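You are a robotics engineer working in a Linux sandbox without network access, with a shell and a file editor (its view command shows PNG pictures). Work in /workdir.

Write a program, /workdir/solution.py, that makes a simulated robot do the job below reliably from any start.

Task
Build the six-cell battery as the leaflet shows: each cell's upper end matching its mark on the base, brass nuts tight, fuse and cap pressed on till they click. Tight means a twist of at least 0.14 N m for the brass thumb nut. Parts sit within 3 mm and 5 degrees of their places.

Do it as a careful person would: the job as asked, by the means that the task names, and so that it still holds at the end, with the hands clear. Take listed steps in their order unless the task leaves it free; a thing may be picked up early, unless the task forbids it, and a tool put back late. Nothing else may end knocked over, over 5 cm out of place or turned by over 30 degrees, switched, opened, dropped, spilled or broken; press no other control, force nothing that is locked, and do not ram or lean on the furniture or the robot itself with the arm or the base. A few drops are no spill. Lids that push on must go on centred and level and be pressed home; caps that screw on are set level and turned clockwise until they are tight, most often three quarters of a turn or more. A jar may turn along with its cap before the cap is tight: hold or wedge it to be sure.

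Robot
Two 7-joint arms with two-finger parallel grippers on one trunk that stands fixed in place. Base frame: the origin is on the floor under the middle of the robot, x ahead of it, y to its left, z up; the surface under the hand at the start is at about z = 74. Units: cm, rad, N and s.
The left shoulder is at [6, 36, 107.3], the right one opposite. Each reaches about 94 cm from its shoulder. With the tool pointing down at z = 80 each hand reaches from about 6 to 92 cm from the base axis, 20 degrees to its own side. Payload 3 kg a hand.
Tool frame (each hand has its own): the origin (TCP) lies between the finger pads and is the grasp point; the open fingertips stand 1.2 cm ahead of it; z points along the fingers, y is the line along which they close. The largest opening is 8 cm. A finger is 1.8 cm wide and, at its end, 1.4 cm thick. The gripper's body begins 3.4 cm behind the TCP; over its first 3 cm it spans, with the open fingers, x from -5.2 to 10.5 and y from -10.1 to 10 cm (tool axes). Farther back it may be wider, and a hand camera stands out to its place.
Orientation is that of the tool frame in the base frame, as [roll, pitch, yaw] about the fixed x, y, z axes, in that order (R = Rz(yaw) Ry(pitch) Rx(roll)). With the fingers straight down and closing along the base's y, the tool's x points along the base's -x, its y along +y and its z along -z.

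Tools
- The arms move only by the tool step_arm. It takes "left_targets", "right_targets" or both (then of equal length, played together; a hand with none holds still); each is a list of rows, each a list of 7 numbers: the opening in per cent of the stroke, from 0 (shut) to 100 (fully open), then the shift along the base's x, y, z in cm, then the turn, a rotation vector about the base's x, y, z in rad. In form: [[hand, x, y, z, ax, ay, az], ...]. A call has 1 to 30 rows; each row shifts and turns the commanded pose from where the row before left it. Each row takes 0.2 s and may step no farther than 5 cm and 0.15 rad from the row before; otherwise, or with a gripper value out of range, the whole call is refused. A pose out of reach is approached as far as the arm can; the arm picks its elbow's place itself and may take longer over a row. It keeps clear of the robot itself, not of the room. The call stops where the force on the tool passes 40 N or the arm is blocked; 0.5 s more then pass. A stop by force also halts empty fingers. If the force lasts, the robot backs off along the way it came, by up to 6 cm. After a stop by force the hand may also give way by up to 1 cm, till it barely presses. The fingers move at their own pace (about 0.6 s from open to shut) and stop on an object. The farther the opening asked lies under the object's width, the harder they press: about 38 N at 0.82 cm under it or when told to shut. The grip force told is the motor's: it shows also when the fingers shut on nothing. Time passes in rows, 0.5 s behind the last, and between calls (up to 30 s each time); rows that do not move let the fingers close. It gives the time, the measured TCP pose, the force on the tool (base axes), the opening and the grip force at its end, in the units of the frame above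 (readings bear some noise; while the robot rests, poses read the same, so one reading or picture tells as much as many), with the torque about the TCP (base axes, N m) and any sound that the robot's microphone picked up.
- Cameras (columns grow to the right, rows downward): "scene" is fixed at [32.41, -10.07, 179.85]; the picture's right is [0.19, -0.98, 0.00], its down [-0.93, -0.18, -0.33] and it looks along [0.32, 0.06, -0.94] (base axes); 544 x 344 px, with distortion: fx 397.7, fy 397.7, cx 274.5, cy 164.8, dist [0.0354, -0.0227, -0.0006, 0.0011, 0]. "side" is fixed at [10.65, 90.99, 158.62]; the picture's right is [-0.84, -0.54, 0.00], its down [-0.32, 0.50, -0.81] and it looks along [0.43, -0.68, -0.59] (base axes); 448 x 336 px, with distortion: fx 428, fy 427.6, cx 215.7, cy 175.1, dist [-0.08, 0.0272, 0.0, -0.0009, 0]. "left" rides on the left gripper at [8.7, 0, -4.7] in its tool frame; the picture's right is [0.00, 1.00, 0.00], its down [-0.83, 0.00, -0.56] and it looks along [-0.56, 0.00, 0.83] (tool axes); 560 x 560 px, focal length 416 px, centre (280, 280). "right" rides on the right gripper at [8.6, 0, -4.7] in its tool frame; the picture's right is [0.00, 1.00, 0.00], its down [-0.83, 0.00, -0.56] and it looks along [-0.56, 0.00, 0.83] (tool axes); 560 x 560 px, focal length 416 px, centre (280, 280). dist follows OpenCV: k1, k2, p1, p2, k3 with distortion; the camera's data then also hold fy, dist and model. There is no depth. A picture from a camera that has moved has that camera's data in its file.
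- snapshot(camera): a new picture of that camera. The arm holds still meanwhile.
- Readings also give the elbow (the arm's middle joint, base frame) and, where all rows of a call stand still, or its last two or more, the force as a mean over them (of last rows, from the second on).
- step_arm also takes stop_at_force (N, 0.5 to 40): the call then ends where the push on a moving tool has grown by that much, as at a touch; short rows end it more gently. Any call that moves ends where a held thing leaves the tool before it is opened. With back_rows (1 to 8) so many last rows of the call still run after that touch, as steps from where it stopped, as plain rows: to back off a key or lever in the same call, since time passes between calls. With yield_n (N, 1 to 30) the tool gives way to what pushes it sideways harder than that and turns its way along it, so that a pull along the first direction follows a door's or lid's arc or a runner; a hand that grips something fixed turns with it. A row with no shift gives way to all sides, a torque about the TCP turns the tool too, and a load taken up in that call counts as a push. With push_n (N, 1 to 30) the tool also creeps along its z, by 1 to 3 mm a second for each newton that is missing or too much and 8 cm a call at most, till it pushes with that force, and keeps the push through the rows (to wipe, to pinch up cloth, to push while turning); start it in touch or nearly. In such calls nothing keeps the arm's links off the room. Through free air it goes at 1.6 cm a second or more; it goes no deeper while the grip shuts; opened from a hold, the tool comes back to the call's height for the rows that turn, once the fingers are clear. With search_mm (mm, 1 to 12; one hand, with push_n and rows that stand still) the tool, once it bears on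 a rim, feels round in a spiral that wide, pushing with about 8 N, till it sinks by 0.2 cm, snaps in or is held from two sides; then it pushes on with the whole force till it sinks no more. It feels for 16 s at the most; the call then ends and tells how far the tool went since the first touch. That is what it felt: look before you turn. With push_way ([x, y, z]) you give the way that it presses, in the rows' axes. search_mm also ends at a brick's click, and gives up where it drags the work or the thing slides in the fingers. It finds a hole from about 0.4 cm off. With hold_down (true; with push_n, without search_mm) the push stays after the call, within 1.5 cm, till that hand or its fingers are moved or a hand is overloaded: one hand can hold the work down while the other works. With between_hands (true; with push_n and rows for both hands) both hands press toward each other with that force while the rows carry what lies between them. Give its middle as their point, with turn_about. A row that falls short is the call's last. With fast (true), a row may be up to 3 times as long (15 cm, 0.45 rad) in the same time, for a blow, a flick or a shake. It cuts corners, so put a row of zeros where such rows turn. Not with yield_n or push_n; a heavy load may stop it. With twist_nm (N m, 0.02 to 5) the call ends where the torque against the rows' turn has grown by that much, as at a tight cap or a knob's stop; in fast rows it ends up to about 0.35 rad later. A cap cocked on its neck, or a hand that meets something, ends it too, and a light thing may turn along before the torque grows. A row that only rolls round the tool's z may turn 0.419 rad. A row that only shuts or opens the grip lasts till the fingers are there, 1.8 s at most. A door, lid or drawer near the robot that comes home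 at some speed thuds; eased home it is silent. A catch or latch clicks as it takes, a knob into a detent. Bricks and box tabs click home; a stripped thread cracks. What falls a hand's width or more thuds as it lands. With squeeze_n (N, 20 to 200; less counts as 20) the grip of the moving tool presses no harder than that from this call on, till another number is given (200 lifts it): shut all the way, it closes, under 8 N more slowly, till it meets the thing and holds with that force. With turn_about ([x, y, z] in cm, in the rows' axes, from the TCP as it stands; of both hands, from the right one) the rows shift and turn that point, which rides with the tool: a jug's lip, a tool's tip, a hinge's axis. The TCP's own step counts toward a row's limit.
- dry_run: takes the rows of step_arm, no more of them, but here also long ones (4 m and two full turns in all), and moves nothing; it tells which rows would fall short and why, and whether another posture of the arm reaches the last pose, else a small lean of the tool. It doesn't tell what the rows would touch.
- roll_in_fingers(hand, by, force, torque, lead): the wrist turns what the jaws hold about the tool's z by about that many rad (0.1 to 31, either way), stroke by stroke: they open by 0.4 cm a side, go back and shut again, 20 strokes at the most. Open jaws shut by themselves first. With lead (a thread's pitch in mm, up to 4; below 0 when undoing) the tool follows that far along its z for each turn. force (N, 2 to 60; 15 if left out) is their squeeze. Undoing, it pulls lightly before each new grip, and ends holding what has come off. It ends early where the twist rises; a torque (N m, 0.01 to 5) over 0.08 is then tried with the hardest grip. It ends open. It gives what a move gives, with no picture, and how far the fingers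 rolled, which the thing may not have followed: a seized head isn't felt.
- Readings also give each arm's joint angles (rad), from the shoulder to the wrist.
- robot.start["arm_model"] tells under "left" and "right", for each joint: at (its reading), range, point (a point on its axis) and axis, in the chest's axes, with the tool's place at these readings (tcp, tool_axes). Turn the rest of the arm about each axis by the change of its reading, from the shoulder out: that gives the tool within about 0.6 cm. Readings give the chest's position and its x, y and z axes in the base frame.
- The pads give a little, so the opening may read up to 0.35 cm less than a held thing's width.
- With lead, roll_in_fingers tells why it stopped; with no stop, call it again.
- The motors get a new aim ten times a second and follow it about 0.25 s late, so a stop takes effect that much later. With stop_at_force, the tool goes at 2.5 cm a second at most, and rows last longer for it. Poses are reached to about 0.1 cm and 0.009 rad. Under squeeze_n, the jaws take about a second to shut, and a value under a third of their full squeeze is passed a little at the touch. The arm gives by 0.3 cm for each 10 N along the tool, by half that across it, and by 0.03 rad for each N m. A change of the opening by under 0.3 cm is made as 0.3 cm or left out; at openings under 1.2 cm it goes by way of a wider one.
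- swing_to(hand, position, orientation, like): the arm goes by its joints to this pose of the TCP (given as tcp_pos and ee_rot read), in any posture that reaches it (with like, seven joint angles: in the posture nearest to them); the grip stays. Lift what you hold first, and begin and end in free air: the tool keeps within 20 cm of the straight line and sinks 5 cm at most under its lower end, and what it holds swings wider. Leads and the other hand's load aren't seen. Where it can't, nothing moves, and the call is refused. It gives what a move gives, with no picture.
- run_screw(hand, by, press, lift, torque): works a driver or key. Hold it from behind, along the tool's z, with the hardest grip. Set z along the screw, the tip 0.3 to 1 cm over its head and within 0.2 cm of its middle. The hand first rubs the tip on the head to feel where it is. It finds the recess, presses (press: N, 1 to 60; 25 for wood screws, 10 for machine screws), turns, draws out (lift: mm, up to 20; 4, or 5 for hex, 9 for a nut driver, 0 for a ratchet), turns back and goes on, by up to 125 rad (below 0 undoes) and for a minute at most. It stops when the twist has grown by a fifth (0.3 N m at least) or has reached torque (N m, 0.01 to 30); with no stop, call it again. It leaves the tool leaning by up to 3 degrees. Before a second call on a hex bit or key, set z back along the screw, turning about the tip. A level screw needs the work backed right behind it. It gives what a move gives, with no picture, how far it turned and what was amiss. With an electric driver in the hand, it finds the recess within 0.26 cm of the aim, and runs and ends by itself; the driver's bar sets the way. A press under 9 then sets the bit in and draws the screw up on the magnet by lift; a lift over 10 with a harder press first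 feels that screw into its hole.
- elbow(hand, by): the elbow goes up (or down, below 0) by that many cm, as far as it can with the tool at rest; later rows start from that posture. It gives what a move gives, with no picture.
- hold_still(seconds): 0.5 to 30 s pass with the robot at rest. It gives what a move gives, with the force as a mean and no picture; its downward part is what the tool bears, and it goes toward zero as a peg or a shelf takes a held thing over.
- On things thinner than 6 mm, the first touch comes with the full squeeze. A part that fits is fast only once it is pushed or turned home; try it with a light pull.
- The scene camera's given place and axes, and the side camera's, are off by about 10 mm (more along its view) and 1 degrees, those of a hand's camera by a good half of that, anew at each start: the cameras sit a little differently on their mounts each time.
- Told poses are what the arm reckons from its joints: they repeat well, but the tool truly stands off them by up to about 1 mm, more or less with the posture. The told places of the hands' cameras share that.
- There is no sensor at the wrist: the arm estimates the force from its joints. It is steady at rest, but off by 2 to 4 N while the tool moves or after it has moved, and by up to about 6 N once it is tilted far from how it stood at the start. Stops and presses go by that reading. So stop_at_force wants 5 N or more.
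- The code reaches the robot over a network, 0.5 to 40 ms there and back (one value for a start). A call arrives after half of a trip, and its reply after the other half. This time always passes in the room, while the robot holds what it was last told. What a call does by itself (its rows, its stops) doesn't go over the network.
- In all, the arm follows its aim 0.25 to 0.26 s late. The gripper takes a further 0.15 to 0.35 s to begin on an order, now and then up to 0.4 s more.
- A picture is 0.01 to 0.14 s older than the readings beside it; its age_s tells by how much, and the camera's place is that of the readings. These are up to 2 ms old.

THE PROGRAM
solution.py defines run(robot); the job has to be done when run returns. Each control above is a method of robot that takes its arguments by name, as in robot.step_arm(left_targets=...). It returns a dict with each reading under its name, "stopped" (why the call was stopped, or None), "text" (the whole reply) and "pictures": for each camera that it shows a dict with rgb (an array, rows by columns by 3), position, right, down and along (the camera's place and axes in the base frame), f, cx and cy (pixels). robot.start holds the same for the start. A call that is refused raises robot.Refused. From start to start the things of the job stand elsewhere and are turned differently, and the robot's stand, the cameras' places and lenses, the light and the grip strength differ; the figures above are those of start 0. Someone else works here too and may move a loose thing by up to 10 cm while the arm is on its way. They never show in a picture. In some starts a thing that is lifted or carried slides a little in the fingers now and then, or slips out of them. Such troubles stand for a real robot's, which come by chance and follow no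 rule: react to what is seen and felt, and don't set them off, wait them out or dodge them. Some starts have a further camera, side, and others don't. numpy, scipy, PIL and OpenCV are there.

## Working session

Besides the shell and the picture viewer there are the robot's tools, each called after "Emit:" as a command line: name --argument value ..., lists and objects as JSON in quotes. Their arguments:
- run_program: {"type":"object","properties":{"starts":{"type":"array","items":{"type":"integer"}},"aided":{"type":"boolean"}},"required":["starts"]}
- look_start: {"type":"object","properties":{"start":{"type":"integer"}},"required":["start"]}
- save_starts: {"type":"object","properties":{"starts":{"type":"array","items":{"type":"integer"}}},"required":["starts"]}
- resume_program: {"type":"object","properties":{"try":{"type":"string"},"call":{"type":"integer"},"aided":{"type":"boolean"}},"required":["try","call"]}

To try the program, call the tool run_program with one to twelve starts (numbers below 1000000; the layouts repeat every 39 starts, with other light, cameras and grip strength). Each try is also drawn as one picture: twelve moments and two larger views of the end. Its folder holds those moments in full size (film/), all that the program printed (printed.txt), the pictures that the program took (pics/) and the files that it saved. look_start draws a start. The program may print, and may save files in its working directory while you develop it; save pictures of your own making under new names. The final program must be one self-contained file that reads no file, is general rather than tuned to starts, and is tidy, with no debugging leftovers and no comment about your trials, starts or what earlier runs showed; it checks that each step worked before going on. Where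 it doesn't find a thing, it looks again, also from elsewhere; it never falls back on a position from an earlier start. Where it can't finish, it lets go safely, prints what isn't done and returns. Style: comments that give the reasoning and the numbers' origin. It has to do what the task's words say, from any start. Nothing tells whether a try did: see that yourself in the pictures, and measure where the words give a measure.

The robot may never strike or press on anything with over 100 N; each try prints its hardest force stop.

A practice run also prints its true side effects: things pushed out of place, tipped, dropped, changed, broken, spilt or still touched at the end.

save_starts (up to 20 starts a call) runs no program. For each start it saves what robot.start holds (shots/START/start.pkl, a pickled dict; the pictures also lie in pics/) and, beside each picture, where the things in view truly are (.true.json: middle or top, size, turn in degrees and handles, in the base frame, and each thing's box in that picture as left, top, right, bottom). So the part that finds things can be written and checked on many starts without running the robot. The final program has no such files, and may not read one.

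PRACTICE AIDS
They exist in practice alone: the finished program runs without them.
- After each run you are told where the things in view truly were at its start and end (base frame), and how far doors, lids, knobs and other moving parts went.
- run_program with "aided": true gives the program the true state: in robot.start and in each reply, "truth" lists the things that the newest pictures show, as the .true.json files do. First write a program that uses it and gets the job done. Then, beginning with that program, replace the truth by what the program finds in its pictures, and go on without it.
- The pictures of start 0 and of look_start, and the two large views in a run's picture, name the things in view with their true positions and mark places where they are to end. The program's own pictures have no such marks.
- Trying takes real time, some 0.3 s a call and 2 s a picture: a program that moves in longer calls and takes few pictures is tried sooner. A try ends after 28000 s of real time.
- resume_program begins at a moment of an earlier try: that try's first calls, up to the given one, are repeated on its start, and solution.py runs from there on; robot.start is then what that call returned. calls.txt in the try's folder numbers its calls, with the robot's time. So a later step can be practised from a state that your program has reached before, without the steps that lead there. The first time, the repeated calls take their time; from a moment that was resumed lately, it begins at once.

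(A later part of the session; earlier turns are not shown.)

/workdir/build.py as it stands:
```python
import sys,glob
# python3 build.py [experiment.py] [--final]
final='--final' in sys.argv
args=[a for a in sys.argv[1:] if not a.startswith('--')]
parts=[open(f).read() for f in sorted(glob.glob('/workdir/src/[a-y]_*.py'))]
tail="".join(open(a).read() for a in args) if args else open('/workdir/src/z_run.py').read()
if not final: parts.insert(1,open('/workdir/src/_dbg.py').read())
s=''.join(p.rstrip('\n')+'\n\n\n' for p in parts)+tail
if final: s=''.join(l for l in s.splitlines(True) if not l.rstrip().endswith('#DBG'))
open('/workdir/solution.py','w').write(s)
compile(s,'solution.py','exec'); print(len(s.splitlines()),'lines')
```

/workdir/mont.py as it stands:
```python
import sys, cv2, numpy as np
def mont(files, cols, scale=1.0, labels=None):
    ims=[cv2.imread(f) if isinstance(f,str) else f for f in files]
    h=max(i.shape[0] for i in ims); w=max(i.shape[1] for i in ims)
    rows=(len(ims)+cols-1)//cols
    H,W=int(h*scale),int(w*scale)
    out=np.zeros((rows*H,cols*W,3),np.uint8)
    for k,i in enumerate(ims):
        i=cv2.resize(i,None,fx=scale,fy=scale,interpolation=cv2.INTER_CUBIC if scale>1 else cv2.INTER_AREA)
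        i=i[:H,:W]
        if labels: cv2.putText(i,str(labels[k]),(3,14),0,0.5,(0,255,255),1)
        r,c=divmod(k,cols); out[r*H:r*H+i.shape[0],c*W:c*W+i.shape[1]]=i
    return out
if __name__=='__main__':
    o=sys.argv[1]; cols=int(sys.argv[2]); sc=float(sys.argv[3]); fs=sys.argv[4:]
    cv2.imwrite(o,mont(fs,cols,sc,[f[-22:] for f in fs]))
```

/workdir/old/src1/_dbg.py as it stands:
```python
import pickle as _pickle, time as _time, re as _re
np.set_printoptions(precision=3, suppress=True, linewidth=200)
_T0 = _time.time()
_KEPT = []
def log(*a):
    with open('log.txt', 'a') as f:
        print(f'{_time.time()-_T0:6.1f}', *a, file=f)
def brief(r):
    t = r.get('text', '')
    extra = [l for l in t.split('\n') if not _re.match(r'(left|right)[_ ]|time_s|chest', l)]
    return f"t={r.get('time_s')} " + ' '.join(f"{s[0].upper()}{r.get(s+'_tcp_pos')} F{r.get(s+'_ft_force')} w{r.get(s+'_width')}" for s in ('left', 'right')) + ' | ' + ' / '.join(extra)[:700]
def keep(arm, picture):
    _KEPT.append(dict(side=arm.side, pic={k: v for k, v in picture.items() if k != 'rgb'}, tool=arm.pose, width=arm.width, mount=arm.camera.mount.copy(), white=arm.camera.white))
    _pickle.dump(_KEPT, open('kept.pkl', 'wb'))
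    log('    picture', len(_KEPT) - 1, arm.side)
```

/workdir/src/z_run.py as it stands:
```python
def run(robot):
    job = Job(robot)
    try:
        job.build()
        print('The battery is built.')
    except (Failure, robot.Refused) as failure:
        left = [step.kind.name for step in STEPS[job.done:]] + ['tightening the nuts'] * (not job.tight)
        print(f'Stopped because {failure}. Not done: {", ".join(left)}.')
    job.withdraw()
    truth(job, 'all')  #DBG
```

```bash
cd /workdir && cat src/i_build.py; cat ds.py dev.py tplan.py lg
```

```text
# ---------------------------------------------------------------------------
# Building the battery
# ---------------------------------------------------------------------------

# The posts' thread moves a nut by this much for each turn; a stroke uses most of the wrist's range.
PITCH, NUT_STROKE = 0.08, 300 * DEG
# The task asks for 0.14 N m; half as much again allows for the robot's estimate of it.
TIGHT = 0.22
# Where a part is aimed, along and across the battery, when it didn't go in: twice as measured, then
# off by most of the 1 mm that the holes' chamfers catch.
AIMS = [(0, 0), (0, 0), (0.08, 0), (-0.08, 0), (0, 0.08), (0, -0.08)]


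class Job(Handling):
    def __init__(self, robot):
        super().__init__(robot)
        # Whether the bench has to be looked over, and whether this step's part has been let go in its place.
        self.stale, self.released = True, False
        self.tight = False

    def locate(self, views, hidden_by=()):
        """Measure the battery. Once the cover is on, it is the top that matters, not the base."""
        battery = self.bench.battery
        covered = any(step.kind is COVER for step in STEPS[:self.done])
        shape = [prism for prism in battery.kind.shape if prism.high > 8.9 or not covered]
        hidden_by = [*hidden_by, *hiding(self.bench.loose, battery.middle)]
        guess = level(battery.pose[:3, 3], yaw_of(battery.pose))
        where, share = fit(shape, views, guess, [0.5, 0.5, 0.3, 0.01, 0.01, 0.05], (0.6, 0.3, 0.15, 0.07, 0.05),
                           hidden_by, guess @ pose((0, 0, 9 * covered)))
        score = share * painted_share(battery.kind, views, where, hidden_by)
        log('LOCATE', len(views), round(share, 2), round(score, 2), where[:3, 3], difference(battery.pose, where))  #DBG
        if score < battery.kind.floor:
            raise Trouble('the battery is no longer where it was')
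        battery.pose = where

    def height_of(self, step, where):
        """How high the higher foot of a part stands over the base's underside."""
        return apply(inverse(self.bench.battery.pose), step.feet(where))[:, 2].max()

    def put_on(self, arm, step):
        """Put the part in the hand in its place. False if that can't be done as it is held."""
        battery = self.bench.battery
        for aim in AIMS:
            put = self.bench.best_put(arm, step)
            log('PUT', arm.side, step.kind.name, aim, put)  #DBG
            if not put:
                return False
            spin, release = put

            def tool_at(z):
                return step.place(battery.pose @ pose((*aim, 0)), z, spin) @ inverse(arm.held)

            over = max(step.mouth, POST_TOP) + 1.0
            views = self.views_from(arm, tool_at(over) @ pose((0, 0, -2.5)), 6)
            self.locate(views)
            self.go(arm, tool_at(over))
            self.measure_load(arm)
            arm.move(tool_at(over))
            if not arm.move(tool_at(step.mouth + 0.45), pace=1, stop_at_force=8):
                continue
            # Part and battery are now in one picture, so the camera's errors are the same for both.
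            self.locate([*views, self.measure_load(arm)])
            arm.settle(tool_at(step.mouth + 0.45), step.feet(arm.held))
            log('AT', apply(inverse(battery.pose), step.feet(arm.pose @ arm.held)).ravel())  #DBG
            # The arm gives by 0.03 cm for each newton, so it is aimed that much past the seat.
            last = release if release > step.seat else step.seat - 0.03 * step.force - 0.1
            first = step.mouth - 2 * step.bite if step.kind.long else last
            self.rig.heard = ''
            arm.move(shifted(arm.aim, (first - step.mouth - 0.45) * EZ), pace=0.2, stop_at_force=step.force)
            # A strip that has missed a post swings in the fingers with hardly any force, so look.
            self.measure_load(arm)
            height = self.height_of(step, arm.pose @ arm.held)
            log('IN', round(height, 2), 'snap' in self.rig.heard)  #DBG
            if height < step.mouth - step.bite:
                if step.kind.long:
                    now = self.height_of(step, arm.aim @ arm.held)
                    arm.move(shifted(arm.aim, (last - now) * EZ), pace=0.5, stop_at_force=step.force)
                    log('DOWN TO', round(self.height_of(step, arm.pose @ arm.held), 2))  #DBG
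                self.released = True
                if step.kind is NUT:
                    self.run_down(arm, step)
                else:
                    self.let_go(arm)
                return True
            arm.move(shifted(arm.aim, 1.5 * EZ), pace=0.5)
        return False

    def over_battery(self, step, z, arm=None, yaws=(0, 1, 2, 3), x=None):
        """The handiest arm and upright tool pose at a height over a step's place, clear of the posts."""
        battery, relief = self.bench.battery.pose, self.bench.relief()
        options = []
        for other, k in itertools.product(self.arms, yaws):
            place = apply(battery, (step.x if x is None else x, 0, z))
            tool = pose(place, tool_axes(yaw_of(battery) + k * np.pi / 2))
            if other.might_reach(tool) and headroom(relief.wide, apply(tool, HAND)) > 0.1:
                turn_to = abs(other.wrist_turn(tool) - other.wrist_turn(other.aim))
                parked = distance(other.aim[:3, 3], other.home[:3, 3]) < 1
                options.append((strain(other, tool) + 0.1 * turn_to + parked, other, tool))
        if not options:
            raise Trouble(f'no hand can get over the {step.kind.name}')
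        return min(options, key=lambda option: option[0])[1:]

    def seen_on(self, step):
        """The pose in which this step's part is seen on the battery, or None."""
        battery, kind = self.bench.battery, step.kind
        arm, tool = self.over_battery(step, max(step.seat, 5) + 9.5, yaws=(1, 3) if kind in (FUSE, CAP) else (0, 2))
        arm.opening = STROKE
        views = self.views_from(arm, tool, 6)
        self.locate(views, Part(kind, step.place(battery.pose, step.seat)).solids())
        hidden_by = [prism.solid(battery.pose, -0.06) for prism in battery.kind.shape]
        best = None, 0.0
        for z in np.arange(step.seat, step.mouth + 0.1, 0.4):
            guess = step.place(battery.pose, z)
            where, share = fit(kind.shape, views, guess, [0.1, 0.1, 0.3, 0.02, 0.05, 0.02 if kind.alike else 0.001],
                               (0.25, 0.12, 0.06), hidden_by, guess @ inverse(step.upright))
            best = max(best, (where, share * painted_share(kind, views, where, hidden_by)), key=lambda fit: fit[1])
            if best[1] > 1.7 * kind.floor:
                break
        log('SEEN', kind.name, round(best[1], 2), best[0] is not None and apply(inverse(battery.pose), step.feet(best[0])).ravel())  #DBG
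        return best[0] if best[1] > 0.6 * kind.floor else None

    def press(self, step, where, force):
        """Push a part home with the shut fingertips, a strip at its higher end."""
        feet = apply(inverse(self.bench.battery.pose), step.feet(where))
        x = 4 * np.sign(feet[feet[:, 2].argmax(), 0]) if step.kind.long else step.x
        x = FUSE_X if step.kind is BOARD and x > 0 else x
        top = max(prism.high for prism in step.shape if np.abs(prism.points[:, 0] - x).min() < 1.1)
        arm, tool = self.over_battery(step, top + TIP, yaws=(1, 3) if step.kind in (FUSE, CAP) else (0, 2), x=x)
        above = shifted(tool, (feet[:, 2].max() - step.seat + 0.8) * EZ)
        arm.opening = 0
        self.go(arm, above)
        arm.move(above, stop_at_force=8)
        arm.move(shifted(tool, -(0.03 * force + 0.1) * EZ), pace=0.2, stop_at_force=force)
        log('PRESSED', force, round(arm.pose[2, 3] - tool[2, 3], 2), 'snap' in self.rig.heard)  #DBG
        arm.move(above)

    def check(self, step):
        """Whether this step's part is in its place, after pressing it home if need be."""
        for force in (20, 28, 34, None):
            where = self.seen_on(step)
            if where is None:
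                return False
            over = self.height_of(step, where) - step.seat
            # A nut is tightened later, and the next strip pushes the link strip down.
            seated = over < {NUT: 0.8, LINK: 2.0}.get(step.kind, 0.22)
            if seated and (step.kind not in (FUSE, CAP) or 'snap' in self.rig.heard or force is None):
                return True
            if force:
                self.press(step, where, force)
        raise Failure(f'the {step.kind.name} stays {over:.1f} cm over its seat')

    def see_nut(self, arm, guess):
        """The nut between the open fingers: the middle of its underside."""
        view = arm.look()
        where, share = fit(NUT.shape, [view], guess, [0.2, 0.2, 0.1, 0.003, 0.003, 0.001], (0.25, 0.12, 0.05, 0.03))
        score = share * painted_share(NUT, [view], where)
        log('NUT', round(score, 2), apply(inverse(self.bench.battery.pose), where[:3, 3]))  #DBG
        if score < 0.6 * NUT.floor:
            raise Trouble('the nut is not where it was')
        return where[:3, 3]

    def run_down(self, arm, step):
        """Turn the nut in the fingers down its post, but not tight: one tight nut alone would
        lever the other end of the stack up."""
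        def roll(angle, **options):
            # A row that only rolls the tool may turn 0.419 rad.
            count = int(abs(angle) / 0.41) + 1
            return arm.follow([arm.aim @ level((0, 0, 0), angle * (k + 1) / count) for k in range(count)], **options)

        nut, starts = (arm.pose @ arm.held)[:3, 3], []
        floor = apply(self.bench.battery.pose, (step.x, 0, step.seat))[2]
        lead = PITCH * NUT_STROKE / (2 * np.pi)
        arm.load = None
        for stroke in range(1, 13):
            # 4 N from above make the thread catch.
            arm.move(shifted(arm.aim, -0.12 * EZ))
            free = roll(NUT_STROKE, twist_nm=0.3)
            arm.grip(3.0)
            nut = self.see_nut(arm, pose(nut - lead * EZ))
            # One picture gives the height to about a stroke's lead, so the last few are averaged.
            starts.append(nut[2] + stroke * lead)
            height = np.mean(starts[-3:]) - stroke * lead
            log('STROKE', stroke, free, round(nut[2] - floor, 3), round(height - floor, 3), arm.reading('wrist_torque'))  #DBG
            if not free or height - floor < 2 * lead or QUICK:
                break
            arm.move(pose((*nut[:2], height + 1.4), arm.aim[:3, :3]))
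            roll(arm.wrist_turn(arm.aim) - 150 * DEG)
            arm.grip(0, squeeze_n=20)
        arm.move(shifted(arm.aim, 3 * EZ), pace=1.5)

    def tighten(self, step):
        where = self.seen_on(step)
        if where is None:
            raise Trouble('a nut was not seen on its post')
        arm, tool = self.over_battery(step, step.seat + 1.4)
        tool = pose(where[:3, 3] + 1.4 * EZ, tool_axes(arm.bearing(tool[:3, 3]) - arm.sign * 45 * DEG))
        arm.opening = 3.0
        self.go(arm, tool)
        arm.move(tool, pace=1, stop_at_force=8)
        for _ in range(4):
            nut = self.see_nut(arm, pose(arm.pose[:3, 3] - 1.4 * EZ))
            arm.settle(pose(nut + 1.4 * EZ, tool[:3, :3]), np.zeros((1, 3)), 0.05)
            reply = self.rig.call('roll_in_fingers', hand=arm.side, by=16, force=15, torque=TIGHT, lead=10 * PITCH)
            arm.aim, arm.opening = arm.pose, arm.width
            if 'twist' in reply['text']:
                arm.move(shifted(arm.aim, 3 * EZ), pace=1.5)
                return
        raise Trouble('a nut did not come tight')

    def tighten_nuts(self):
        # The second nut settles the stack, so the first is gone over again.
        first, second = [step for step in STEPS if step.kind is NUT]
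        for step in (second, first, second)[:0 if QUICK else 3]:
            self.tighten(step)
        self.tight = True
        return True

    def fetch(self, step, parts):
        """One move toward having one of the parts in a hand."""
        pick = self.bench.next_pick(step, parts)
        if not pick:
            raise Trouble(f'there is no way to take the {parts[0].kind.name}')
        _, arm, grasp = pick
        log('PICK', round(pick[0], 2), arm.side, grasp.part.kind.name)  #DBG
        if grasp.part.inspected:
            self.take(arm, grasp)
        else:
            self.inspect(arm, grasp)

    def set_aside(self, arm, step):
        spot = self.bench.staging_spot(arm, step)
        if not spot:
            raise Trouble(f'there is no room to set the {arm.load.kind.name} down')
        log('STAGE', round(spot[0], 2))  #DBG
        self.set_down(arm, spot[1])

    def holder(self):
        return next((arm for arm in self.arms if arm.load), None)

    def place_base(self):
        """One move toward having the base where both hands can work on it. True when it is."""
        site = self.bench.better_site()
        if site and not site[1].part.inspected:
            self.inspect(*site[:2])
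            return False
        if site:
            arm, grasp, tool = site
            self.take(arm, grasp)
            try:
                self.set_down(arm, tool)
            finally:
                self.stale = True
        return True

    def clear_site(self):
        """One move toward having no part so near the base that the battery would hem it in."""
        if self.holder():
            self.set_aside(self.holder(), None)
            return False
        parts = [part for part in self.bench.hemmed_in() if self.bench.any_pick(part, self.bench.relief(part))]
        if parts:
            self.fetch(None, parts)
        return not parts

    def advance(self):
        """One move toward the next step's part being in its place. True when it is."""
        step, arm = STEPS[self.done], self.holder()
        if self.released:
            if not self.check(step):
                self.released = False
                raise Trouble(f'the {step.kind.name} did not stay in its place')
            self.done, self.released = self.done + 1, False
            self.bench.battery.kind = BUILT[self.done]
            truth(self, step.kind.name)  #DBG
            return True
        if not arm:
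            parts = [part for part in self.bench.loose if part.kind is step.kind]
            if not parts:
                raise Trouble(f'the {step.kind.name} was not found')
            self.fetch(step, parts)
        elif arm.load.kind is not step.kind or not self.put_on(arm, step):
            self.set_aside(arm, step)
        return False

    def persist(self, move):
        """Repeat a move until it says that it is done, looking the bench over after any trouble."""
        troubles = []
        for _ in range(30):
            try:
                if self.stale:
                    self.survey(STEPS[self.done:][:self.released])
                    self.stale = False
                if move():
                    return
            except Trouble as trouble:
                log('TROUBLE', trouble)  #DBG
                truth(self, 'all')  #DBG
                self.stale = True
                troubles.append(str(trouble))
                if len(troubles) > 5:
                    break
        raise Failure(troubles[-1] if troubles else 'the moves led nowhere')

    def build(self):
        self.persist(self.place_base)
        self.persist(self.clear_site)
        for step in STEPS:
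            if step.kind is FUSE:
                self.persist(self.tighten_nuts)
            self.persist(self.advance)

    def withdraw(self):
        """Set down whatever a hand still holds, and take both hands well clear."""
        for arm in self.arms:
            spot = arm.load and self.bench.staging_spot(arm, None)
            if spot:
                self.set_down(arm, spot[1])
            self.park(arm)
from dev import *
TRUTH=pickle.load(open('/workdir/tmp/truth.pkl','rb'))
NAME={'battery base':'base','link strip':'link strip','black cell holder':'black holder','grey cell holder':'grey holder','contact board':'contact board','battery cover':'cover','brass thumb nut':'nut','purple fuse':'fuse','red socket cap':'cap'}
def truth_of(start):
    out=[]
    for t in TRUTH[start%39]:
        n=NAME.get(t['name']) or (('minus cell' if t['tilt']>90 else 'plus cell') if t['name']=='lithium cell' else None)
        if n: out.append((n,t))
    return out
def starts():
    return sorted(int(d.split('start')[1]) for d in glob.glob('/workdir/runs/0[2-9]*_start*') if os.path.exists(d+'/log.txt') and 'DRY' in open(d+'/log.txt').read() and 'CAL' in open(d+'/log.txt').read())
MOUNTS=pickle.load(open('/workdir/tmp/mounts.pkl','rb'))
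def load(start,cal=True):
    d=[d for d in sorted(glob.glob(f'/workdir/runs/0[2-9]*_start{start}')) if 'CAL' in open(d+'/log.txt').read()][0]
    V=kept(os.path.basename(d))
    by={s:[v for v in V if v.side==s] for s in ('left','right')}
    for s,v in by.items():
        v[0].camera.white=table_colour([x.rgb for x in v[:9]])
        if cal and (start,s) in MOUNTS: v[0].camera.mount=MOUNTS[start,s]
    return {s:v[:9] for s,v in by.items()},{s:v[9:] for s,v in by.items()}

KINDS={k.name:k for k in (BASE,*KIT)}
def parts_of(start):
    f=f'/workdir/tmp/parts{start}.pkl'
    if not os.path.exists(f):
        S,C=load(start); V=S['left']+S['right']; known=[]
        for k in (BASE,*KIT): known+=search(k,V,sum(n==k.name for n,t in truth_of(start)),known)
        pickle.dump([(p.kind.name,p.pose) for p in known],open(f,'wb'))
    return [Part(KINDS[n],w) for n,w in pickle.load(open(f,'rb'))]
import glob,pickle,json,sys,os
exec("".join(open(f).read() for f in sorted(glob.glob("/workdir/src/[a-y]_*.py"))))
QUICK=False
def log(*a): pass
from mont import mont
np.set_printoptions(precision=3,suppress=True,linewidth=160)
def draw(view,shape,where,scale=2,reach=None,crop=True,hidden=(),img=None):
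    im=cv2.resize(view.rgb[:,:,::-1],None,fx=scale,fy=scale,interpolation=cv2.INTER_CUBIC) if img is None else img
    f=find_edges(view,shape,where,reach or 0.05,hidden)
    px=view.project(apply(where,f[:,:3]))
    for p,r in zip(px,f):
        ok=r[7]>0.25 and abs(r[8])<1
        cv2.circle(im,tuple(np.round(((p+0.5)*scale-0.5)*16).astype(int)),12,(0,255,0) if ok else (255,0,255),-1,cv2.LINE_AA,4)
    if crop and len(px):
        lo=np.maximum((px.min(0)-15)*scale,0).astype(int); hi=((px.max(0)+15)*scale).astype(int)
        im=im[lo[1]:hi[1],lo[0]:hi[0]]
    return im
def rectify(view,where,z,xr,yr,res=0.01):
    xs=np.arange(xr[0],xr[1],res); ys=np.arange(yr[1],yr[0],-res)
    X,Y=np.meshgrid(xs,ys); P=np.stack([X,Y,0*X+z],-1)
    px=view.project(apply(where,P)).astype(np.float32)
    return cv2.remap(view.rgb[:,:,::-1].copy(),px,None,cv2.INTER_CUBIC)
def grid(im,xr,yr,res,step=1.0):
    im=im.copy()
    for x in np.arange(np.ceil(xr[0]/step)*step,xr[1],step):
        c=int(round((x-xr[0])/res)); im[::4,min(c,im.shape[1]-1)]=(255,255,0); cv2.putText(im,f'{x:g}',(c+2,10),0,0.35,(255,255,0),1)
    for y in np.arange(np.ceil(yr[0]/step)*step,yr[1],step):
        r=int(round((yr[1]-y)/res)); im[min(r,im.shape[0]-1),::4]=(255,255,0); cv2.putText(im,f'{y:g}',(2,r-2),0,0.35,(255,255,0),1)
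    return im
def loadpic(path):
    d=json.load(open(path+'.json')); d['rgb']=cv2.imread(path+'.png')[:,:,::-1].copy(); return d
def tune(make,par,views,guess,spread,rng=0.12,rounds=2,keys=None,hidden=()):
    par=dict(par); w,q=fit(make(**par),views,guess,spread,hidden_by=hidden)
    for it in range(rounds):
        for k in keys or par:
            vals=par[k]+np.linspace(-rng,rng,13)/(1+it); cs=[]
            for v in vals:
                if v<0 and k.startswith('r'): cs.append(9); continue
                sh=make(**{**par,k:v})
                w2,_=fit(sh,views,w,spread,(0.08,),hidden_by=hidden)
                f=np.vstack([find_edges(V,sh,w2,0.05,hidden) for V in views])
                cs.append(np.sum(f[:,7]*np.minimum(np.abs(f[:,8]),1.5))/f[:,7].sum())
            par[k]=float(vals[np.argmin(cs)])
            w,q=fit(make(**par),views,w,spread,(0.1,0.05),hidden_by=hidden)
    print({k:round(v,3) for k,v in par.items()},'q',round(q,2),'cost',round(min(cs),3),w[:3,3],rotvec_of(w[:3,:3])/DEG)
    return par,w
def kept(run):
    d=sorted(glob.glob(f'/workdir/runs/{run}*'))[0]
    K=pickle.load(open(d+'/kept.pkl','rb'))
    fs=sorted([f for f in glob.glob(d+'/pics/*_left.png')+glob.glob(d+'/pics/*_right.png')],key=lambda f:int(os.path.basename(f).split('_')[0]))
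    fs=fs[-len(K):]; V=[]; cams={'left':Camera(),'right':Camera()}
    for k,f in zip(K,fs):
        p=dict(k['pic'],rgb=cv2.imread(f)[:,:,::-1].copy())
        cams[k['side']].mount=k['mount']; cams[k['side']].white=k.get('white',cams[k['side']].white)
        v=View(p,cams[k['side']],finger_solids(k['tool'],k['width'])); v.side=k['side']; v.width=k['width']; v.file=f; V.append(v)
    return V
from ds import *
import time
class FakeRobot:
    class Refused(Exception): pass
    def dry_run(self,**k): return {'text':'every row is in reach'}
def fake_arms():
    out=[]
    for side in ('left','right'):
        a=Arm.__new__(Arm); a.side=side; a.sign=1 if side=='left' else -1; a.shoulder=np.array([6,36*a.sign,107.3]); a.opening=8
        a.aim=a.home=pose((40,50*a.sign,110),DOWN); a.rig=type('R',(),{'robot':FakeRobot()}); a.load=None; out.append(a)
    return out
def room_of(s):
    f=f'/workdir/tmp/room{s}.pkl'
    if not os.path.exists(f):
        S,C=load(s); pickle.dump(Room(S['left']+S['right'],parts_of(s)).__dict__,open(f,'wb'))
    r=Room.__new__(Room); r.__dict__=pickle.load(open(f,'rb')); return r
if __name__=='__main__':
  arms=fake_arms()
  for s in [int(a) for a in sys.argv[1:]] or starts():
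    P=parts_of(s); R=room_of(s); t0=time.time(); o=[]
    for p in P:
        rel=Relief(R,[q for q in P if q is not p]); k=picks(arms,p,rel); tag=''
        if not k: k=picks(arms,p,rel,True); tag='s'
        if not k:
            rel=Relief(R,P[:1]); k=picks(arms,p,rel) or picks(arms,p,rel,True); tag='B'
        o.append(f"{p.kind.name[:4]} "+(f"{k[0][0]:.1f}{tag}" if k else f"NONE{p.middle[:2]}"))
    print(s,' '.join(o),f'{time.time()-t0:.0f}s',flush=True)
#!/bin/bash
# prints the newest run's log, only the moving arm's part
d=$(ls -d /workdir/runs/${1:-*}* | sort | tail -1)
sed -E 's/ \| stops so far: [0-9]+, the hardest at [0-9]+ N//; s/step_arm \{//; s/_targets//' $d/log.txt
```

```bash
cd /workdir && python3 build.py && cp solution.py /tmp/sol_first_full.py
```

```text
1918 lines
```

Emit:
run_program --starts '[36]' --aided true

```text
start 36: the program ran to its end; ended at 970 s after 5994 calls; force stops 0; side effects: none; picture: runs/023_start36/film.png
truly, at the start (base frame, cm): battery base middle [62.4, -1.3, 79.4], turned -95.0 degrees; link strip middle [57.1, 22.3, 75.7], turned -90.0 degrees; black cell holder middle [69.1, 22.4, 76.0], turned -90.0 degrees; grey cell holder middle [39.3, -0.4, 74.6], turned 153.0 degrees; contact board middle [75.1, 22.4, 76.4], turned -90.0 degrees; battery cover middle [63.1, 22.4, 75.9], turned -90.0 degrees; lithium cell middle [46.2, -10.5, 77.5], turned 89.0 degrees; lithium cell middle [68.6, -20.6, 78.1], turned -93.0 degrees; lithium cell middle [79.9, -24.5, 77.5], turned -46.0 degrees; lithium cell middle [74.1, -15.7, 78.1], turned -93.0 degrees; lithium cell middle [73.9, -2.3, 77.5], turned -17.0 degrees; lithium cell middle [68.4, -25.8, 78.1], turned -93.0 degrees; brass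 thumb nut middle [53.7, -4.9, 74.6], turned 130.0 degrees; brass thumb nut middle [51.0, 0.9, 74.6], turned -24.0 degrees; purple fuse middle [78.8, -5.7, 74.4], turned 29.0 degrees; red socket cap middle [71.4, -7.3, 74.8], turned 94.0 degrees
truly, at the end (base frame, cm): battery base middle [57.9, 3.8, 79.4], turned -35.0 degrees; link strip middle [57.9, 3.9, 75.3], turned -35.0 degrees; black cell holder middle [57.9, 3.9, 76.2], turned -35.0 degrees; grey cell holder middle [58.0, 3.8, 82.2], turned 145.0 degrees; contact board middle [58.0, 3.8, 83.8], turned -35.0 degrees; battery cover middle [58.0, 3.8, 83.5], turned -35.0 degrees; lithium cell middle [53.0, 7.3, 79.1], turned 143.0 degrees; lithium cell middle [55.0, 5.9, 79.1], turned -8.0 degrees; lithium cell middle [57.0, 4.6, 79.1], turned 39.0 degrees; lithium cell middle [58.9, 3.2, 79.1], turned -9.0 degrees; lithium cell middle [60.9, 1.8, 79.1], turned 83.0 degrees; lithium cell middle [62.9, 0.4, 79.1], turned -9.0 degrees; brass thumb nut middle [50.0, -8.1, 74.6], turned 15.0 degrees; brass thumb nut middle [51.0, 0.9, 74.6], turned -24.0 degrees; purple fuse middle [78.8, -5.7, 74.4], turned 29.0 degrees; red socket cap middle [71.4, -7.3, 74.8], turned 94.0 degrees
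Stopped because the moves led nowhere. Not done: nut, nut, fuse, cap, tightening the nuts.
```

```bash
cd /workdir && ./lg | grep -vE "^ *[0-9.]+     " | cut -c1-200 | head -230
```

```text
  26.3 CAL left 7 0.8 0.9 [ 0.412  0.634 -0.271  0.005 -0.002  0.003] True
  54.4 CAL right 7 0.77 0.94 [ 0.59   0.265  0.286 -0.002 -0.01   0.014] True
  56.3 SURVEYED
  71.6 FOUND base[62.4 -1.2 74.8]t0s0.67 plus [ 79.9 -24.4  77.7]t0s0.58 plus [73.9 -2.2 77.7]t0s0.49 plus [ 46.2 -10.4  77.7]t0s0.35 minus[ 68.4 -25.7  78.3]t0s0.32 minus[ 68.7 -20.5  78.3]t0s0.31 mi
 113.3 INSPECT base 0.9 [62.457 -1.138 74.068] 0 [-0.058  0.076 -0.142 -0.002  0.     0.003]
 126.5 TAKE right base 0.89 cost 0.0 lean 0 True [-0.019 -0.022  0.    -0.     0.    -0.   ]
 127.7 GRIP 0.43 0.5
 130.4 DOWN base [57.889  3.893 74.   ] -35
 150.6 SURVEYED
 166.7 FOUND base[57.9  3.9 74.8]t0s0.69 plus [ 79.9 -24.4  77.7]t0s0.60 plus [73.9 -2.2 77.7]t0s0.44 plus [ 46.2 -10.4  77.6]t0s0.41 minus[ 68.4 -25.7  78.3]t0s0.34 minus[ 74.2 -15.6  78.2]t0s0.34 mi
 171.2 PICK 1.18 left link strip
 174.4 INSPECT link strip 0.86 [57.127 22.376 75.362] 1 [ 0.015  0.02  -0.031  0.044 -0.004  0.001]
 174.7 PICK 0.98 left link strip
 175.9 TAKE left link strip 0.96 cost 0.0 lean 1 True [ 0.048  0.025 -0.     0.     0.    -0.001]
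 177.2 GRIP 2.7 2.8
 178.5 HELD link strip 0.88 0 [-0.062  0.011  0.012  0.003  0.007  0.   ]
 178.6 PUT left link strip (0, 0) (3.141592653589793, 2.4779408381958232)
 181.6 LOCATE 2 0.69 0.67 [57.954  3.793 73.966] [ 0.075 -0.015 -0.214  0.007 -0.003 -0.   ]
 182.9 HELD link strip 0.89 0 [-0.005 -0.007 -0.008  0.001 -0.002  0.001]
 184.4 HELD link strip 0.88 0 [ 0.002  0.001  0.001  0.001 -0.    -0.   ]
 184.5 LOCATE 3 0.74 0.72 [57.98   3.774 73.969] [ 0.032 -0.     0.003 -0.    -0.003 -0.001]
 187.5 AT [ 8.171 -0.133 11.272 -8.229 -0.035 11.39 ]
 189.3 HELD link strip 0.86 0 [-0.001  0.003  0.     0.    -0.    -0.001]
 189.3 IN 9.75 False
 191.2 DOWN TO 2.4
 193.3 LOCATE 2 0.8 0.79 [57.92   3.771 73.834] [-0.048 -0.037 -0.134  0.     0.002 -0.003]
 193.3 SEEN link strip 0.93 [-8.24   0.045  1.05   8.16   0.053  1.054]
 193.7 TRUTH base[57.8, 3.8, 79.4]y-35t0 link strip[57.8, 3.8, 75.3]y-35t0
 194.0 PICK 0.62 left black holder
 195.7 INSPECT black holder 0.91 [69.158 22.443 75.366] 0 [0.09  0.019 0.089 0.018 0.001 0.001]
 196.0 PICK 0.58 left black holder
 196.8 TAKE left black holder 0.92 cost 0.0 lean 0 True [-0.003  0.044 -0.002  0.    -0.    -0.001]
 197.7 GRIP 2.75 2.8
 198.8 HELD black holder 0.85 0 [-0.03   0.025 -0.006  0.01   0.007 -0.   ]
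 198.9 PUT left black holder (0, 0) (3.141592653589793, 2.168065300375625)
 202.1 LOCATE 2 0.71 0.67 [57.924  3.814 73.891] [-0.022  0.037  0.057  0.002  0.001  0.004]
 203.5 HELD black holder 0.8 0 [-0.005 -0.005 -0.007  0.001 -0.     0.001]
 204.9 HELD black holder 0.8 0 [ 0.002  0.001  0.001  0.     0.    -0.   ]
 205.1 LOCATE 3 0.72 0.68 [57.922  3.818 73.894] [-0.004  0.002  0.003 -0.     0.    -0.001]
 206.2 AT [ 8.195  0.031 11.166 -8.204 -0.003 11.233]
 208.5 HELD black holder 0.81 0 [-0.003  0.003 -0.004  0.001 -0.001 -0.   ]
 208.5 IN 9.64 False
 210.9 DOWN TO 2.11
 213.8 LOCATE 2 0.64 0.63 [57.938  3.8   73.818] [ 0.023 -0.005 -0.076 -0.003 -0.001 -0.001]
 213.8 SEEN black holder 0.88 [-8.248  0.025  1.682  8.152  0.065  1.64 ]
 214.3 TRUTH base[57.8, 3.8, 79.4]y-35t0 black cell holder[57.8, 3.8, 76.2]y-35t0 grey cell holder[39.3, -0.4, 74.6]y153t0
 219.9 PICK 0.03 left plus cell
 221.6 INSPECT plus cell 0.54 [ 46.227 -10.454  73.997] 0 [ 0.028 -0.086 -0.126  0.002 -0.002  0.   ]
 227.6 PICK 0.04 left plus cell
 228.7 TAKE left plus cell 0.6 cost 0.0 lean 0 True [-0.01   0.011  0.     0.    -0.     0.   ]
 229.8 GRIP 2.07 2.1
 231.2 HELD plus cell 0.53 0 [ 0.001  0.014  0.04   0.001 -0.006  0.   ]
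 231.3 PUT left plus cell (0, 0) (np.float64(1.5708010727808213), 1.6)
 234.0 LOCATE 2 0.68 0.64 [57.906  3.84  73.88 ] [-0.049  0.014  0.063  0.     0.003  0.003]
 234.9 HELD plus cell 0.52 0 [ 0.005  0.012  0.006  0.001 -0.002 -0.   ]
 238.2 HELD plus cell 0.38 0 [-0.006  0.021  0.009  0.002  0.002 -0.   ]
 238.4 LOCATE 3 0.7 0.67 [57.909  3.837 73.881] [ 0.004 -0.001  0.     0.    -0.    -0.001]
 239.6 AT [-6.011 -0.308  3.287 -6.011  0.292  3.286]
 243.0 HELD plus cell 0.35 0 [-0.018  0.001  0.003  0.001  0.005  0.   ]
 243.0 IN 1.78 False
 246.6 LOCATE 2 0.7 0.66 [57.928  3.822 73.962] [ 0.024 -0.001  0.081  0.002 -0.002 -0.   ]
 246.6 SEEN plus cell 0.56 [-6.291 -0.007  1.649 -5.691 -0.007  1.645]
 247.0 TRUTH base[57.8, 3.8, 79.4]y-35t0 black cell holder[57.9, 3.7, 76.2]y-35t0 grey cell holder[39.3, -0.4, 74.6]y153t0 cell[53.0, 7.2, 79.1]y143t0 cell[68.6, -20.6, 78.1]y-93t180 cell[79.9, -24.5,
 256.0 PICK 2.0 right minus cell
 259.2 INSPECT minus cell 0.31 [ 74.157 -15.552  74.812] 0 [-0.008  0.016  0.074 -0.001 -0.001 -0.   ]
 260.0 PICK 0.07 right minus cell
 262.1 INSPECT minus cell 0.27 [ 68.693 -20.469  74.822] 0 [-0.032  0.004  0.1   -0.001 -0.001  0.   ]
 262.9 PICK 0.07 right minus cell
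 264.1 TAKE right minus cell 0.35 cost 0.0 lean 0 True [-0.052 -0.004 -0.     0.     0.     0.   ]
 264.9 GRIP 2.03 2.1
 265.9 HELD minus cell 0.46 0 [-0.078  0.019 -0.047  0.001  0.011 -0.   ]
 265.9 PUT right minus cell (0, 0) (np.float64(2.094409469452264), 1.6)
 269.1 LOCATE 2 0.65 0.57 [57.945  3.945 74.174] [-0.057  0.111  0.211  0.002 -0.002  0.002]
 270.3 HELD minus cell 0.48 0 [ 0.003 -0.02   0.017  0.002 -0.004  0.   ]
 273.1 HELD minus cell 0.46 0 [-0.001  0.002 -0.016 -0.004  0.004 -0.   ]
 273.3 LOCATE 3 0.58 0.5 [57.931  3.92  74.204] [ 0.003 -0.028  0.031 -0.002  0.    -0.002]
 273.8 AT [-3.443 -0.248  3.246 -3.745  0.27   3.246]
 276.2 HELD minus cell 0.35 0 [ 0.005  0.03   0.004  0.008 -0.002  0.   ]
 276.2 IN 1.61 False
 281.2 LOCATE 2 0.63 0.56 [57.901  3.966 74.17 ] [-0.05   0.02  -0.034 -0.002  0.008  0.004]
 281.3 SEEN minus cell 0.38 [-3.914  0.012  1.628 -3.314  0.012  1.629]
 281.8 TRUTH base[57.8, 3.8, 79.4]y-35t0 black cell holder[57.9, 3.8, 76.2]y-35t0 grey cell holder[39.3, -0.4, 74.6]y153t0 cell[53.0, 7.2, 79.1]y143t0 cell[55.0, 5.9, 79.1]y-8t180 cell[79.9, -24.5, 77
 282.3 PICK 0.07 right plus cell
 284.4 INSPECT plus cell 0.51 [ 79.928 -24.389  74.244] 0 [-0.014  0.     0.088 -0.004 -0.003 -0.   ]
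 284.9 PICK 0.08 right plus cell
 285.9 TAKE right plus cell 0.63 cost 0.0 lean 0 True [-0.005 -0.042 -0.    -0.    -0.    -0.   ]
 286.9 GRIP 2.03 2.1
 288.0 HELD plus cell 0.59 0 [-0.05   0.049  0.023  0.003  0.006 -0.   ]
 288.1 PUT right plus cell (0, 0) (np.float64(2.0943299689277644), 1.6)
 291.5 LOCATE 2 0.62 0.53 [57.937  3.998 74.131] [ 0.011  0.047 -0.039 -0.001 -0.004 -0.   ]
 293.1 HELD plus cell 0.47 0 [-0.003 -0.011 -0.002 -0.002  0.002 -0.   ]
 296.5 HELD plus cell 0.47 0 [-0.009 -0.006  0.005 -0.001  0.001 -0.   ]
 296.8 LOCATE 3 0.52 0.43 [57.924  3.989 74.154] [-0.005 -0.015  0.023 -0.     0.002 -0.002]
 299.1 AT [-1.079 -0.255  3.27  -1.381  0.263  3.273]
 305.7 HELD plus cell 0.46 0 [-0.002  0.025  0.007  0.008 -0.001  0.   ]
 305.7 IN 1.66 False
 309.8 LOCATE 2 0.56 0.49 [57.906  3.982 74.213] [-0.011 -0.016  0.059 -0.004 -0.003  0.004]
 309.8 SEEN plus cell 0.46 [-1.578  0.007  1.624 -0.978  0.007  1.621]
 310.3 TRUTH base[57.9, 3.8, 79.4]y-35t0 black cell holder[57.9, 3.8, 76.2]y-35t0 grey cell holder[39.3, -0.4, 74.6]y153t0 cell[53.0, 7.3, 79.1]y143t0 cell[55.0, 5.9, 79.1]y-8t180 cell[56.9, 4.6, 79.1
 310.9 PICK 0.08 right minus cell
 312.5 TAKE right minus cell 0.38 cost 0.0 lean 0 True [-0.024  0.004 -0.     0.    -0.     0.   ]
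 313.6 GRIP 2.03 2.1
 314.6 HELD minus cell 0.5 0 [-0.052  0.021  0.025  0.001  0.004 -0.   ]
 314.7 PUT right minus cell (0, 0) (np.float64(2.094372023523361), 1.6)
 318.5 LOCATE 2 0.58 0.47 [57.932  4.053 74.134] [-0.02   0.073 -0.079  0.008 -0.001 -0.003]
 319.7 HELD minus cell 0.51 0 [-0.004 -0.008  0.    -0.     0.001 -0.   ]
 322.6 HELD minus cell 0.48 0 [-0.01  -0.001  0.001  0.     0.002 -0.   ]
 323.1 LOCATE 3 0.46 0.38 [57.93   4.037 74.16 ] [ 0.008 -0.014  0.027  0.006 -0.    -0.008]
 323.8 AT [ 1.358 -0.235  3.267  1.057  0.284  3.261]
 329.3 HELD minus cell 0.38 0 [-0.005  0.004  0.012  0.005 -0.002  0.   ]
 329.4 IN 1.66 False
 334.9 LOCATE 2 0.58 0.46 [57.873  3.979 74.193] [-0.012 -0.08   0.033 -0.013  0.002  0.01 ]
 334.9 SEEN minus cell 0.41 [0.863 0.003 1.637 1.463 0.003 1.637]
 335.3 TRUTH base[57.9, 3.8, 79.4]y-35t0 black cell holder[57.9, 3.9, 76.2]y-35t0 grey cell holder[39.3, -0.4, 74.6]y153t0 cell[53.0, 7.3, 79.1]y143t0 cell[55.0, 5.9, 79.1]y-8t180 cell[56.9, 4.6, 79.1
 335.6 PICK 0.09 right plus cell
 337.8 INSPECT plus cell 0.51 [73.951 -2.117 74.107] 0 [ 0.087  0.102 -0.083 -0.002  0.    -0.   ]
 338.1 PICK 0.1 right plus cell
 339.2 TAKE right plus cell 0.41 cost 0.0 lean 0 True [ 0.049  0.096  0.001 -0.     0.    -0.   ]
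 340.1 GRIP 2.03 2.1
 341.1 HELD plus cell 0.54 0 [-0.146 -0.066  0.14   0.002  0.003  0.   ]
 341.2 PUT right plus cell (0, 0) (np.float64(2.3562852628944038), 1.6)
 344.9 LOCATE 2 0.61 0.54 [57.951  4.013 74.167] [ 0.044  0.072 -0.025  0.002 -0.007 -0.002]
 346.0 HELD plus cell 0.42 0 [-0.014 -0.022  0.007 -0.002  0.002 -0.   ]
 349.3 HELD plus cell 0.31 0 [ 0.003 -0.037  0.006 -0.008 -0.003 -0.   ]
 349.8 LOCATE 3 0.55 0.48 [57.955  4.026 74.165] [-0.004  0.013 -0.002  0.006  0.003 -0.005]
 350.8 AT [ 3.803 -0.236  3.222  3.378  0.187  3.219]
 355.5 HELD plus cell 0.13 27 [ 0.221  0.236 -0.019  0.055 -0.049 -0.   ]
 355.5 IN 1.66 False
 360.7 LOCATE 2 0.5 0.38 [57.882  3.979 74.165] [-0.033 -0.08   0.001 -0.007  0.007  0.007]
 360.7 SEEN plus cell 0.46 [3.204 0.003 1.642 3.804 0.003 1.637]
 361.2 TRUTH base[57.9, 3.8, 79.4]y-35t0 black cell holder[57.9, 3.9, 76.2]y-35t0 grey cell holder[39.3, -0.4, 74.6]y153t0 cell[53.0, 7.3, 79.1]y143t0 cell[55.0, 5.9, 79.1]y-8t180 cell[56.9, 4.6, 79.1
 361.5 PICK 0.09 right minus cell
 363.5 INSPECT minus cell 0.29 [ 68.416 -25.687  74.833] 0 [ 0.022  0.011  0.03  -0.    -0.001 -0.   ]
 363.8 PICK 0.09 right minus cell
 364.8 TAKE right minus cell 0.35 cost 0.0 lean 0 True [-0.029  0.03  -0.    -0.    -0.    -0.   ]
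 365.7 GRIP 2.03 2.1
 366.7 HELD minus cell 0.53 0 [-0.056  0.059 -0.008  0.002  0.012 -0.   ]
 366.8 PUT right minus cell (0, 0) (np.float64(2.0944163496656407), 1.6)
 370.5 LOCATE 2 0.6 0.47 [57.967  4.    74.194] [ 0.058  0.066  0.029  0.002 -0.003 -0.003]
 371.6 HELD minus cell 0.47 0 [ 0.007  0.001 -0.007 -0.001  0.    -0.   ]
 374.1 HELD minus cell 0.29 0 [-0.004 -0.002 -0.003 -0.001  0.001 -0.   ]
 374.8 LOCATE 3 0.54 0.42 [57.963  3.998 74.184] [-0.003 -0.004 -0.01   0.    -0.002 -0.004]
 375.5 AT [ 6.169 -0.274  3.194  5.869  0.246  3.19 ]
 380.6 HELD minus cell 0.21 4 [ 0.007  0.052  0.005  0.015 -0.003 -0.   ]
 380.6 IN 1.61 False
 386.8 LOCATE 2 0.46 0.33 [57.905  3.971 74.172] [-0.032 -0.055 -0.012 -0.001 -0.001  0.004]
 386.9 SEEN minus cell 0.34 [ 5.712 -0.051  1.621  6.312 -0.051  1.62 ]
 387.5 TRUTH base[57.9, 3.8, 79.4]y-35t0 black cell holder[57.9, 3.8, 76.2]y-35t0 grey cell holder[39.3, -0.4, 74.6]y153t0 cell[53.0, 7.3, 79.1]y143t0 cell[55.0, 5.9, 79.1]y-8t180 cell[56.9, 4.6, 79.1
 388.1 PICK 0.19 right grey holder
 389.7 INSPECT grey holder 0.69 [39.323 -0.262 74.131] 0 [-0.002  0.015  0.088  0.013 -0.004  0.002]
 390.4 PICK 0.17 right grey holder
 391.7 TAKE right grey holder 0.71 cost 0.0 lean 0 True [ 0.066  0.012 -0.001  0.    -0.    -0.   ]
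 393.0 GRIP 2.75 2.8
 394.4 HELD grey holder 0.53 0 [ 0.042  0.031  0.009 -0.002 -0.002 -0.002]
 394.5 PUT right grey holder (0, 0) (3.141592653589793, 7.6)
 398.2 LOCATE 2 0.56 0.46 [57.956  4.015 74.257] [0.017 0.065 0.084 0.001 0.005 0.002]
 399.7 HELD grey holder 0.59 0 [ 0.012 -0.001 -0.008 -0.006 -0.003  0.   ]
 401.2 HELD grey holder 0.55 0 [-0.005  0.     0.    -0.002  0.001  0.   ]
 402.0 LOCATE 3 0.54 0.44 [57.951  4.004 74.256] [ 0.002 -0.011 -0.001 -0.002 -0.    -0.001]
 403.8 AT [ 8.218 -0.018 11.243 -8.182 -0.014 11.143]
 407.4 HELD grey holder 0.58 0 [ 0.003  0.006  0.055  0.    -0.011  0.001]
 407.4 IN 10.71 False
 408.9 PUT right grey holder (0, 0) (3.141592653589793, 7.6)
 412.8 LOCATE 2 0.51 0.43 [57.941  3.986 74.175] [ 0.002 -0.02  -0.081  0.001 -0.001 -0.001]
 414.3 HELD grey holder 0.51 0 [-0.015  0.007  0.006  0.002 -0.     0.001]
 415.6 HELD grey holder 0.59 0 [ 0.006 -0.002 -0.003  0.     0.    -0.   ]
 416.3 LOCATE 3 0.52 0.44 [57.934  3.988 74.174] [-0.007 -0.003 -0.001 -0.001  0.    -0.001]
 417.4 AT [ 8.182 -0.01  11.23  -8.217  0.025 11.262]
 420.7 HELD grey holder 0.55 0 [ 0.049  0.007  0.181 -0.002 -0.044  0.002]
 420.7 IN 10.2 False
 424.1 DOWN TO 8.19
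 427.3 LOCATE 2 0.65 0.61 [57.96   3.985 74.063] [ 0.023  0.013 -0.111 -0.004 -0.001  0.004]
 427.3 SEEN grey holder 0.67 [-8.226 -0.025  7.625  8.174 -0.03   7.667]
 427.8 TRUTH base[57.9, 3.8, 79.4]y-35t0 black cell holder[57.9, 3.9, 76.2]y-35t0 grey cell holder[57.9, 3.8, 82.2]y145t0
 428.2 PICK 2.76 left contact board
 431.4 INSPECT contact board 0.69 [75.142 22.283 75.306] 1 [ 0.077 -0.024 -0.031 -0.002 -0.003  0.002]
 431.6 PICK 2.77 left contact board
 432.5 TAKE left contact board 0.6 cost 2.3 lean 23 True [ 0.033 -0.032  0.002 -0.     0.    -0.001]
 433.3 GRIP 0.77 0.84
 434.3 HELD contact board 0.63 0 [-0.086 -0.012  0.201 -0.005 -0.005  0.003]
 434.4 PUT left contact board (0, 0) (0.0, 8.8)
 438.0 LOCATE 2 0.69 0.61 [57.952  3.837 73.974] [ 0.078 -0.125 -0.09   0.003  0.002 -0.003]
 439.2 HELD contact board 0.61 0 [-0.004 -0.003 -0.01   0.001  0.001 -0.001]
 440.3 HELD contact board 0.54 0 [ 0.001  0.016 -0.012  0.001  0.002  0.002]
 441.2 LOCATE 3 0.65 0.58 [57.95   3.837 73.975] [-0.002 -0.002  0.001 -0.    -0.001  0.   ]
 443.8 AT [-8.224 -0.007 11.228  8.176  0.008 11.269]
 445.8 HELD contact board 0.5 0 [-0.003 -0.012 -0.029  0.     0.004 -0.002]
 445.8 IN 9.66 False
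 448.2 DOWN TO 8.88
 451.8 LOCATE 2 0.51 0.49 [57.944  3.813 74.008] [ 0.01  -0.023  0.033 -0.003  0.002 -0.003]
 451.9 SEEN contact board 0.7 [-8.175 -0.034  8.808  8.225 -0.035  8.819]
 452.4 TRUTH base[57.9, 3.8, 79.4]y-35t0 contact board[58.0, 3.8, 83.8]y-35t0
 452.6 PICK 0.06 left cover
 454.3 INSPECT cover 0.94 [63.099 22.336 75.336] 0 [ 0.018 -0.032 -0.008  0.012  0.    -0.   ]
 454.5 PICK 0.07 left cover
 455.4 TAKE left cover 0.91 cost 0.0 lean 0 True [ 0.009 -0.024  0.002 -0.    -0.     0.   ]
 456.3 GRIP 3.11 3.2
 457.4 HELD cover 0.89 0 [ 0.022  0.003  0.046 -0.004 -0.011  0.005]
 457.5 PUT left cover (0, 0) (0.0, 9.0)
 461.0 LOCATE 2 0.58 0.45 [57.968  3.825 73.947] [ 0.012  0.024 -0.06   0.004  0.002  0.002]
 462.1 HELD cover 0.87 0 [-0.001 -0.008 -0.002  0.004  0.002 -0.001]
 463.2 HELD cover 0.88 0 [-0.     0.001  0.004  0.002 -0.001  0.   ]
 464.2 LOCATE 3 0.58 0.45 [57.964  3.822 73.943] [-0.001 -0.005 -0.004 -0.001  0.     0.001]
 465.7 AT [-8.188  0.013 11.243  8.212  0.009 11.327]
 470.4 HELD cover 0.85 0 [-0.004 -0.003  0.003 -0.003 -0.001 -0.001]
 470.4 IN 9.69 False
 475.5 DOWN TO 9.11
 481.3 LOCATE 2 0.56 0.48 [57.953  3.864 74.008] [-0.034  0.029  0.065  0.002 -0.    -0.003]
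 481.3 SEEN cover 0.85 [-8.207  0.006  9.001  8.193  0.016  9.024]
 481.9 TRUTH base[57.9, 3.8, 79.4]y-35t0 cover[58.0, 3.8, 83.5]y-35t0
 488.3 PICK 2.26 left nut
 490.5 INSPECT nut 0.78 [53.667 -4.9   73.977] 1 [-0.009 -0.104 -0.139  0.006  0.029  0.   ]
 499.0 PICK 2.3 left nut
 500.2 TAKE left nut 0.76 cost 0.1 lean 1 True [ 0.038 -0.018  0.001 -0.    -0.     0.   ]
 501.5 GRIP 1.89 1.95
 502.9 HELD nut 0.7 0 [-0.063 -0.057  0.1    0.006 -0.015 -0.   ]
 503.1 PUT left nut (0, 0) None
 751.5 STAGE 20.28
 756.3 HELD nut 0.65 0 [-0.079 -0.054  0.08   0.005 -0.015 -0.   ]
 757.3 DOWN nut [50.04  -8.049 74.   ] -120
 763.8 PICK 2.0 left nut
 765.7 INSPECT nut 0.79 [50.02  -8.    73.976] 2 [-0.032 -0.042 -0.024 -0.04  -0.002  0.   ]
 771.4 PICK 2.08 left nut
 772.7 TAKE left nut 0.75 cost 0.1 lean 2 True [ 0.01  -0.011 -0.     0.    -0.     0.   ]
 773.8 GRIP 1.89 1.95
 775.3 HELD nut 0.71 0 [-0.031 -0.039  0.078  0.012 -0.008  0.   ]
 775.5 PUT left nut (0, 0) None
 981.0 STAGE 20.28
 981.9 HELD nut 0.71 0 [-0.098 -0.052  0.083  0.014 -0.007 -0.   ]
 982.6 DOWN nut [49.977 -8.114 74.   ] -120
```

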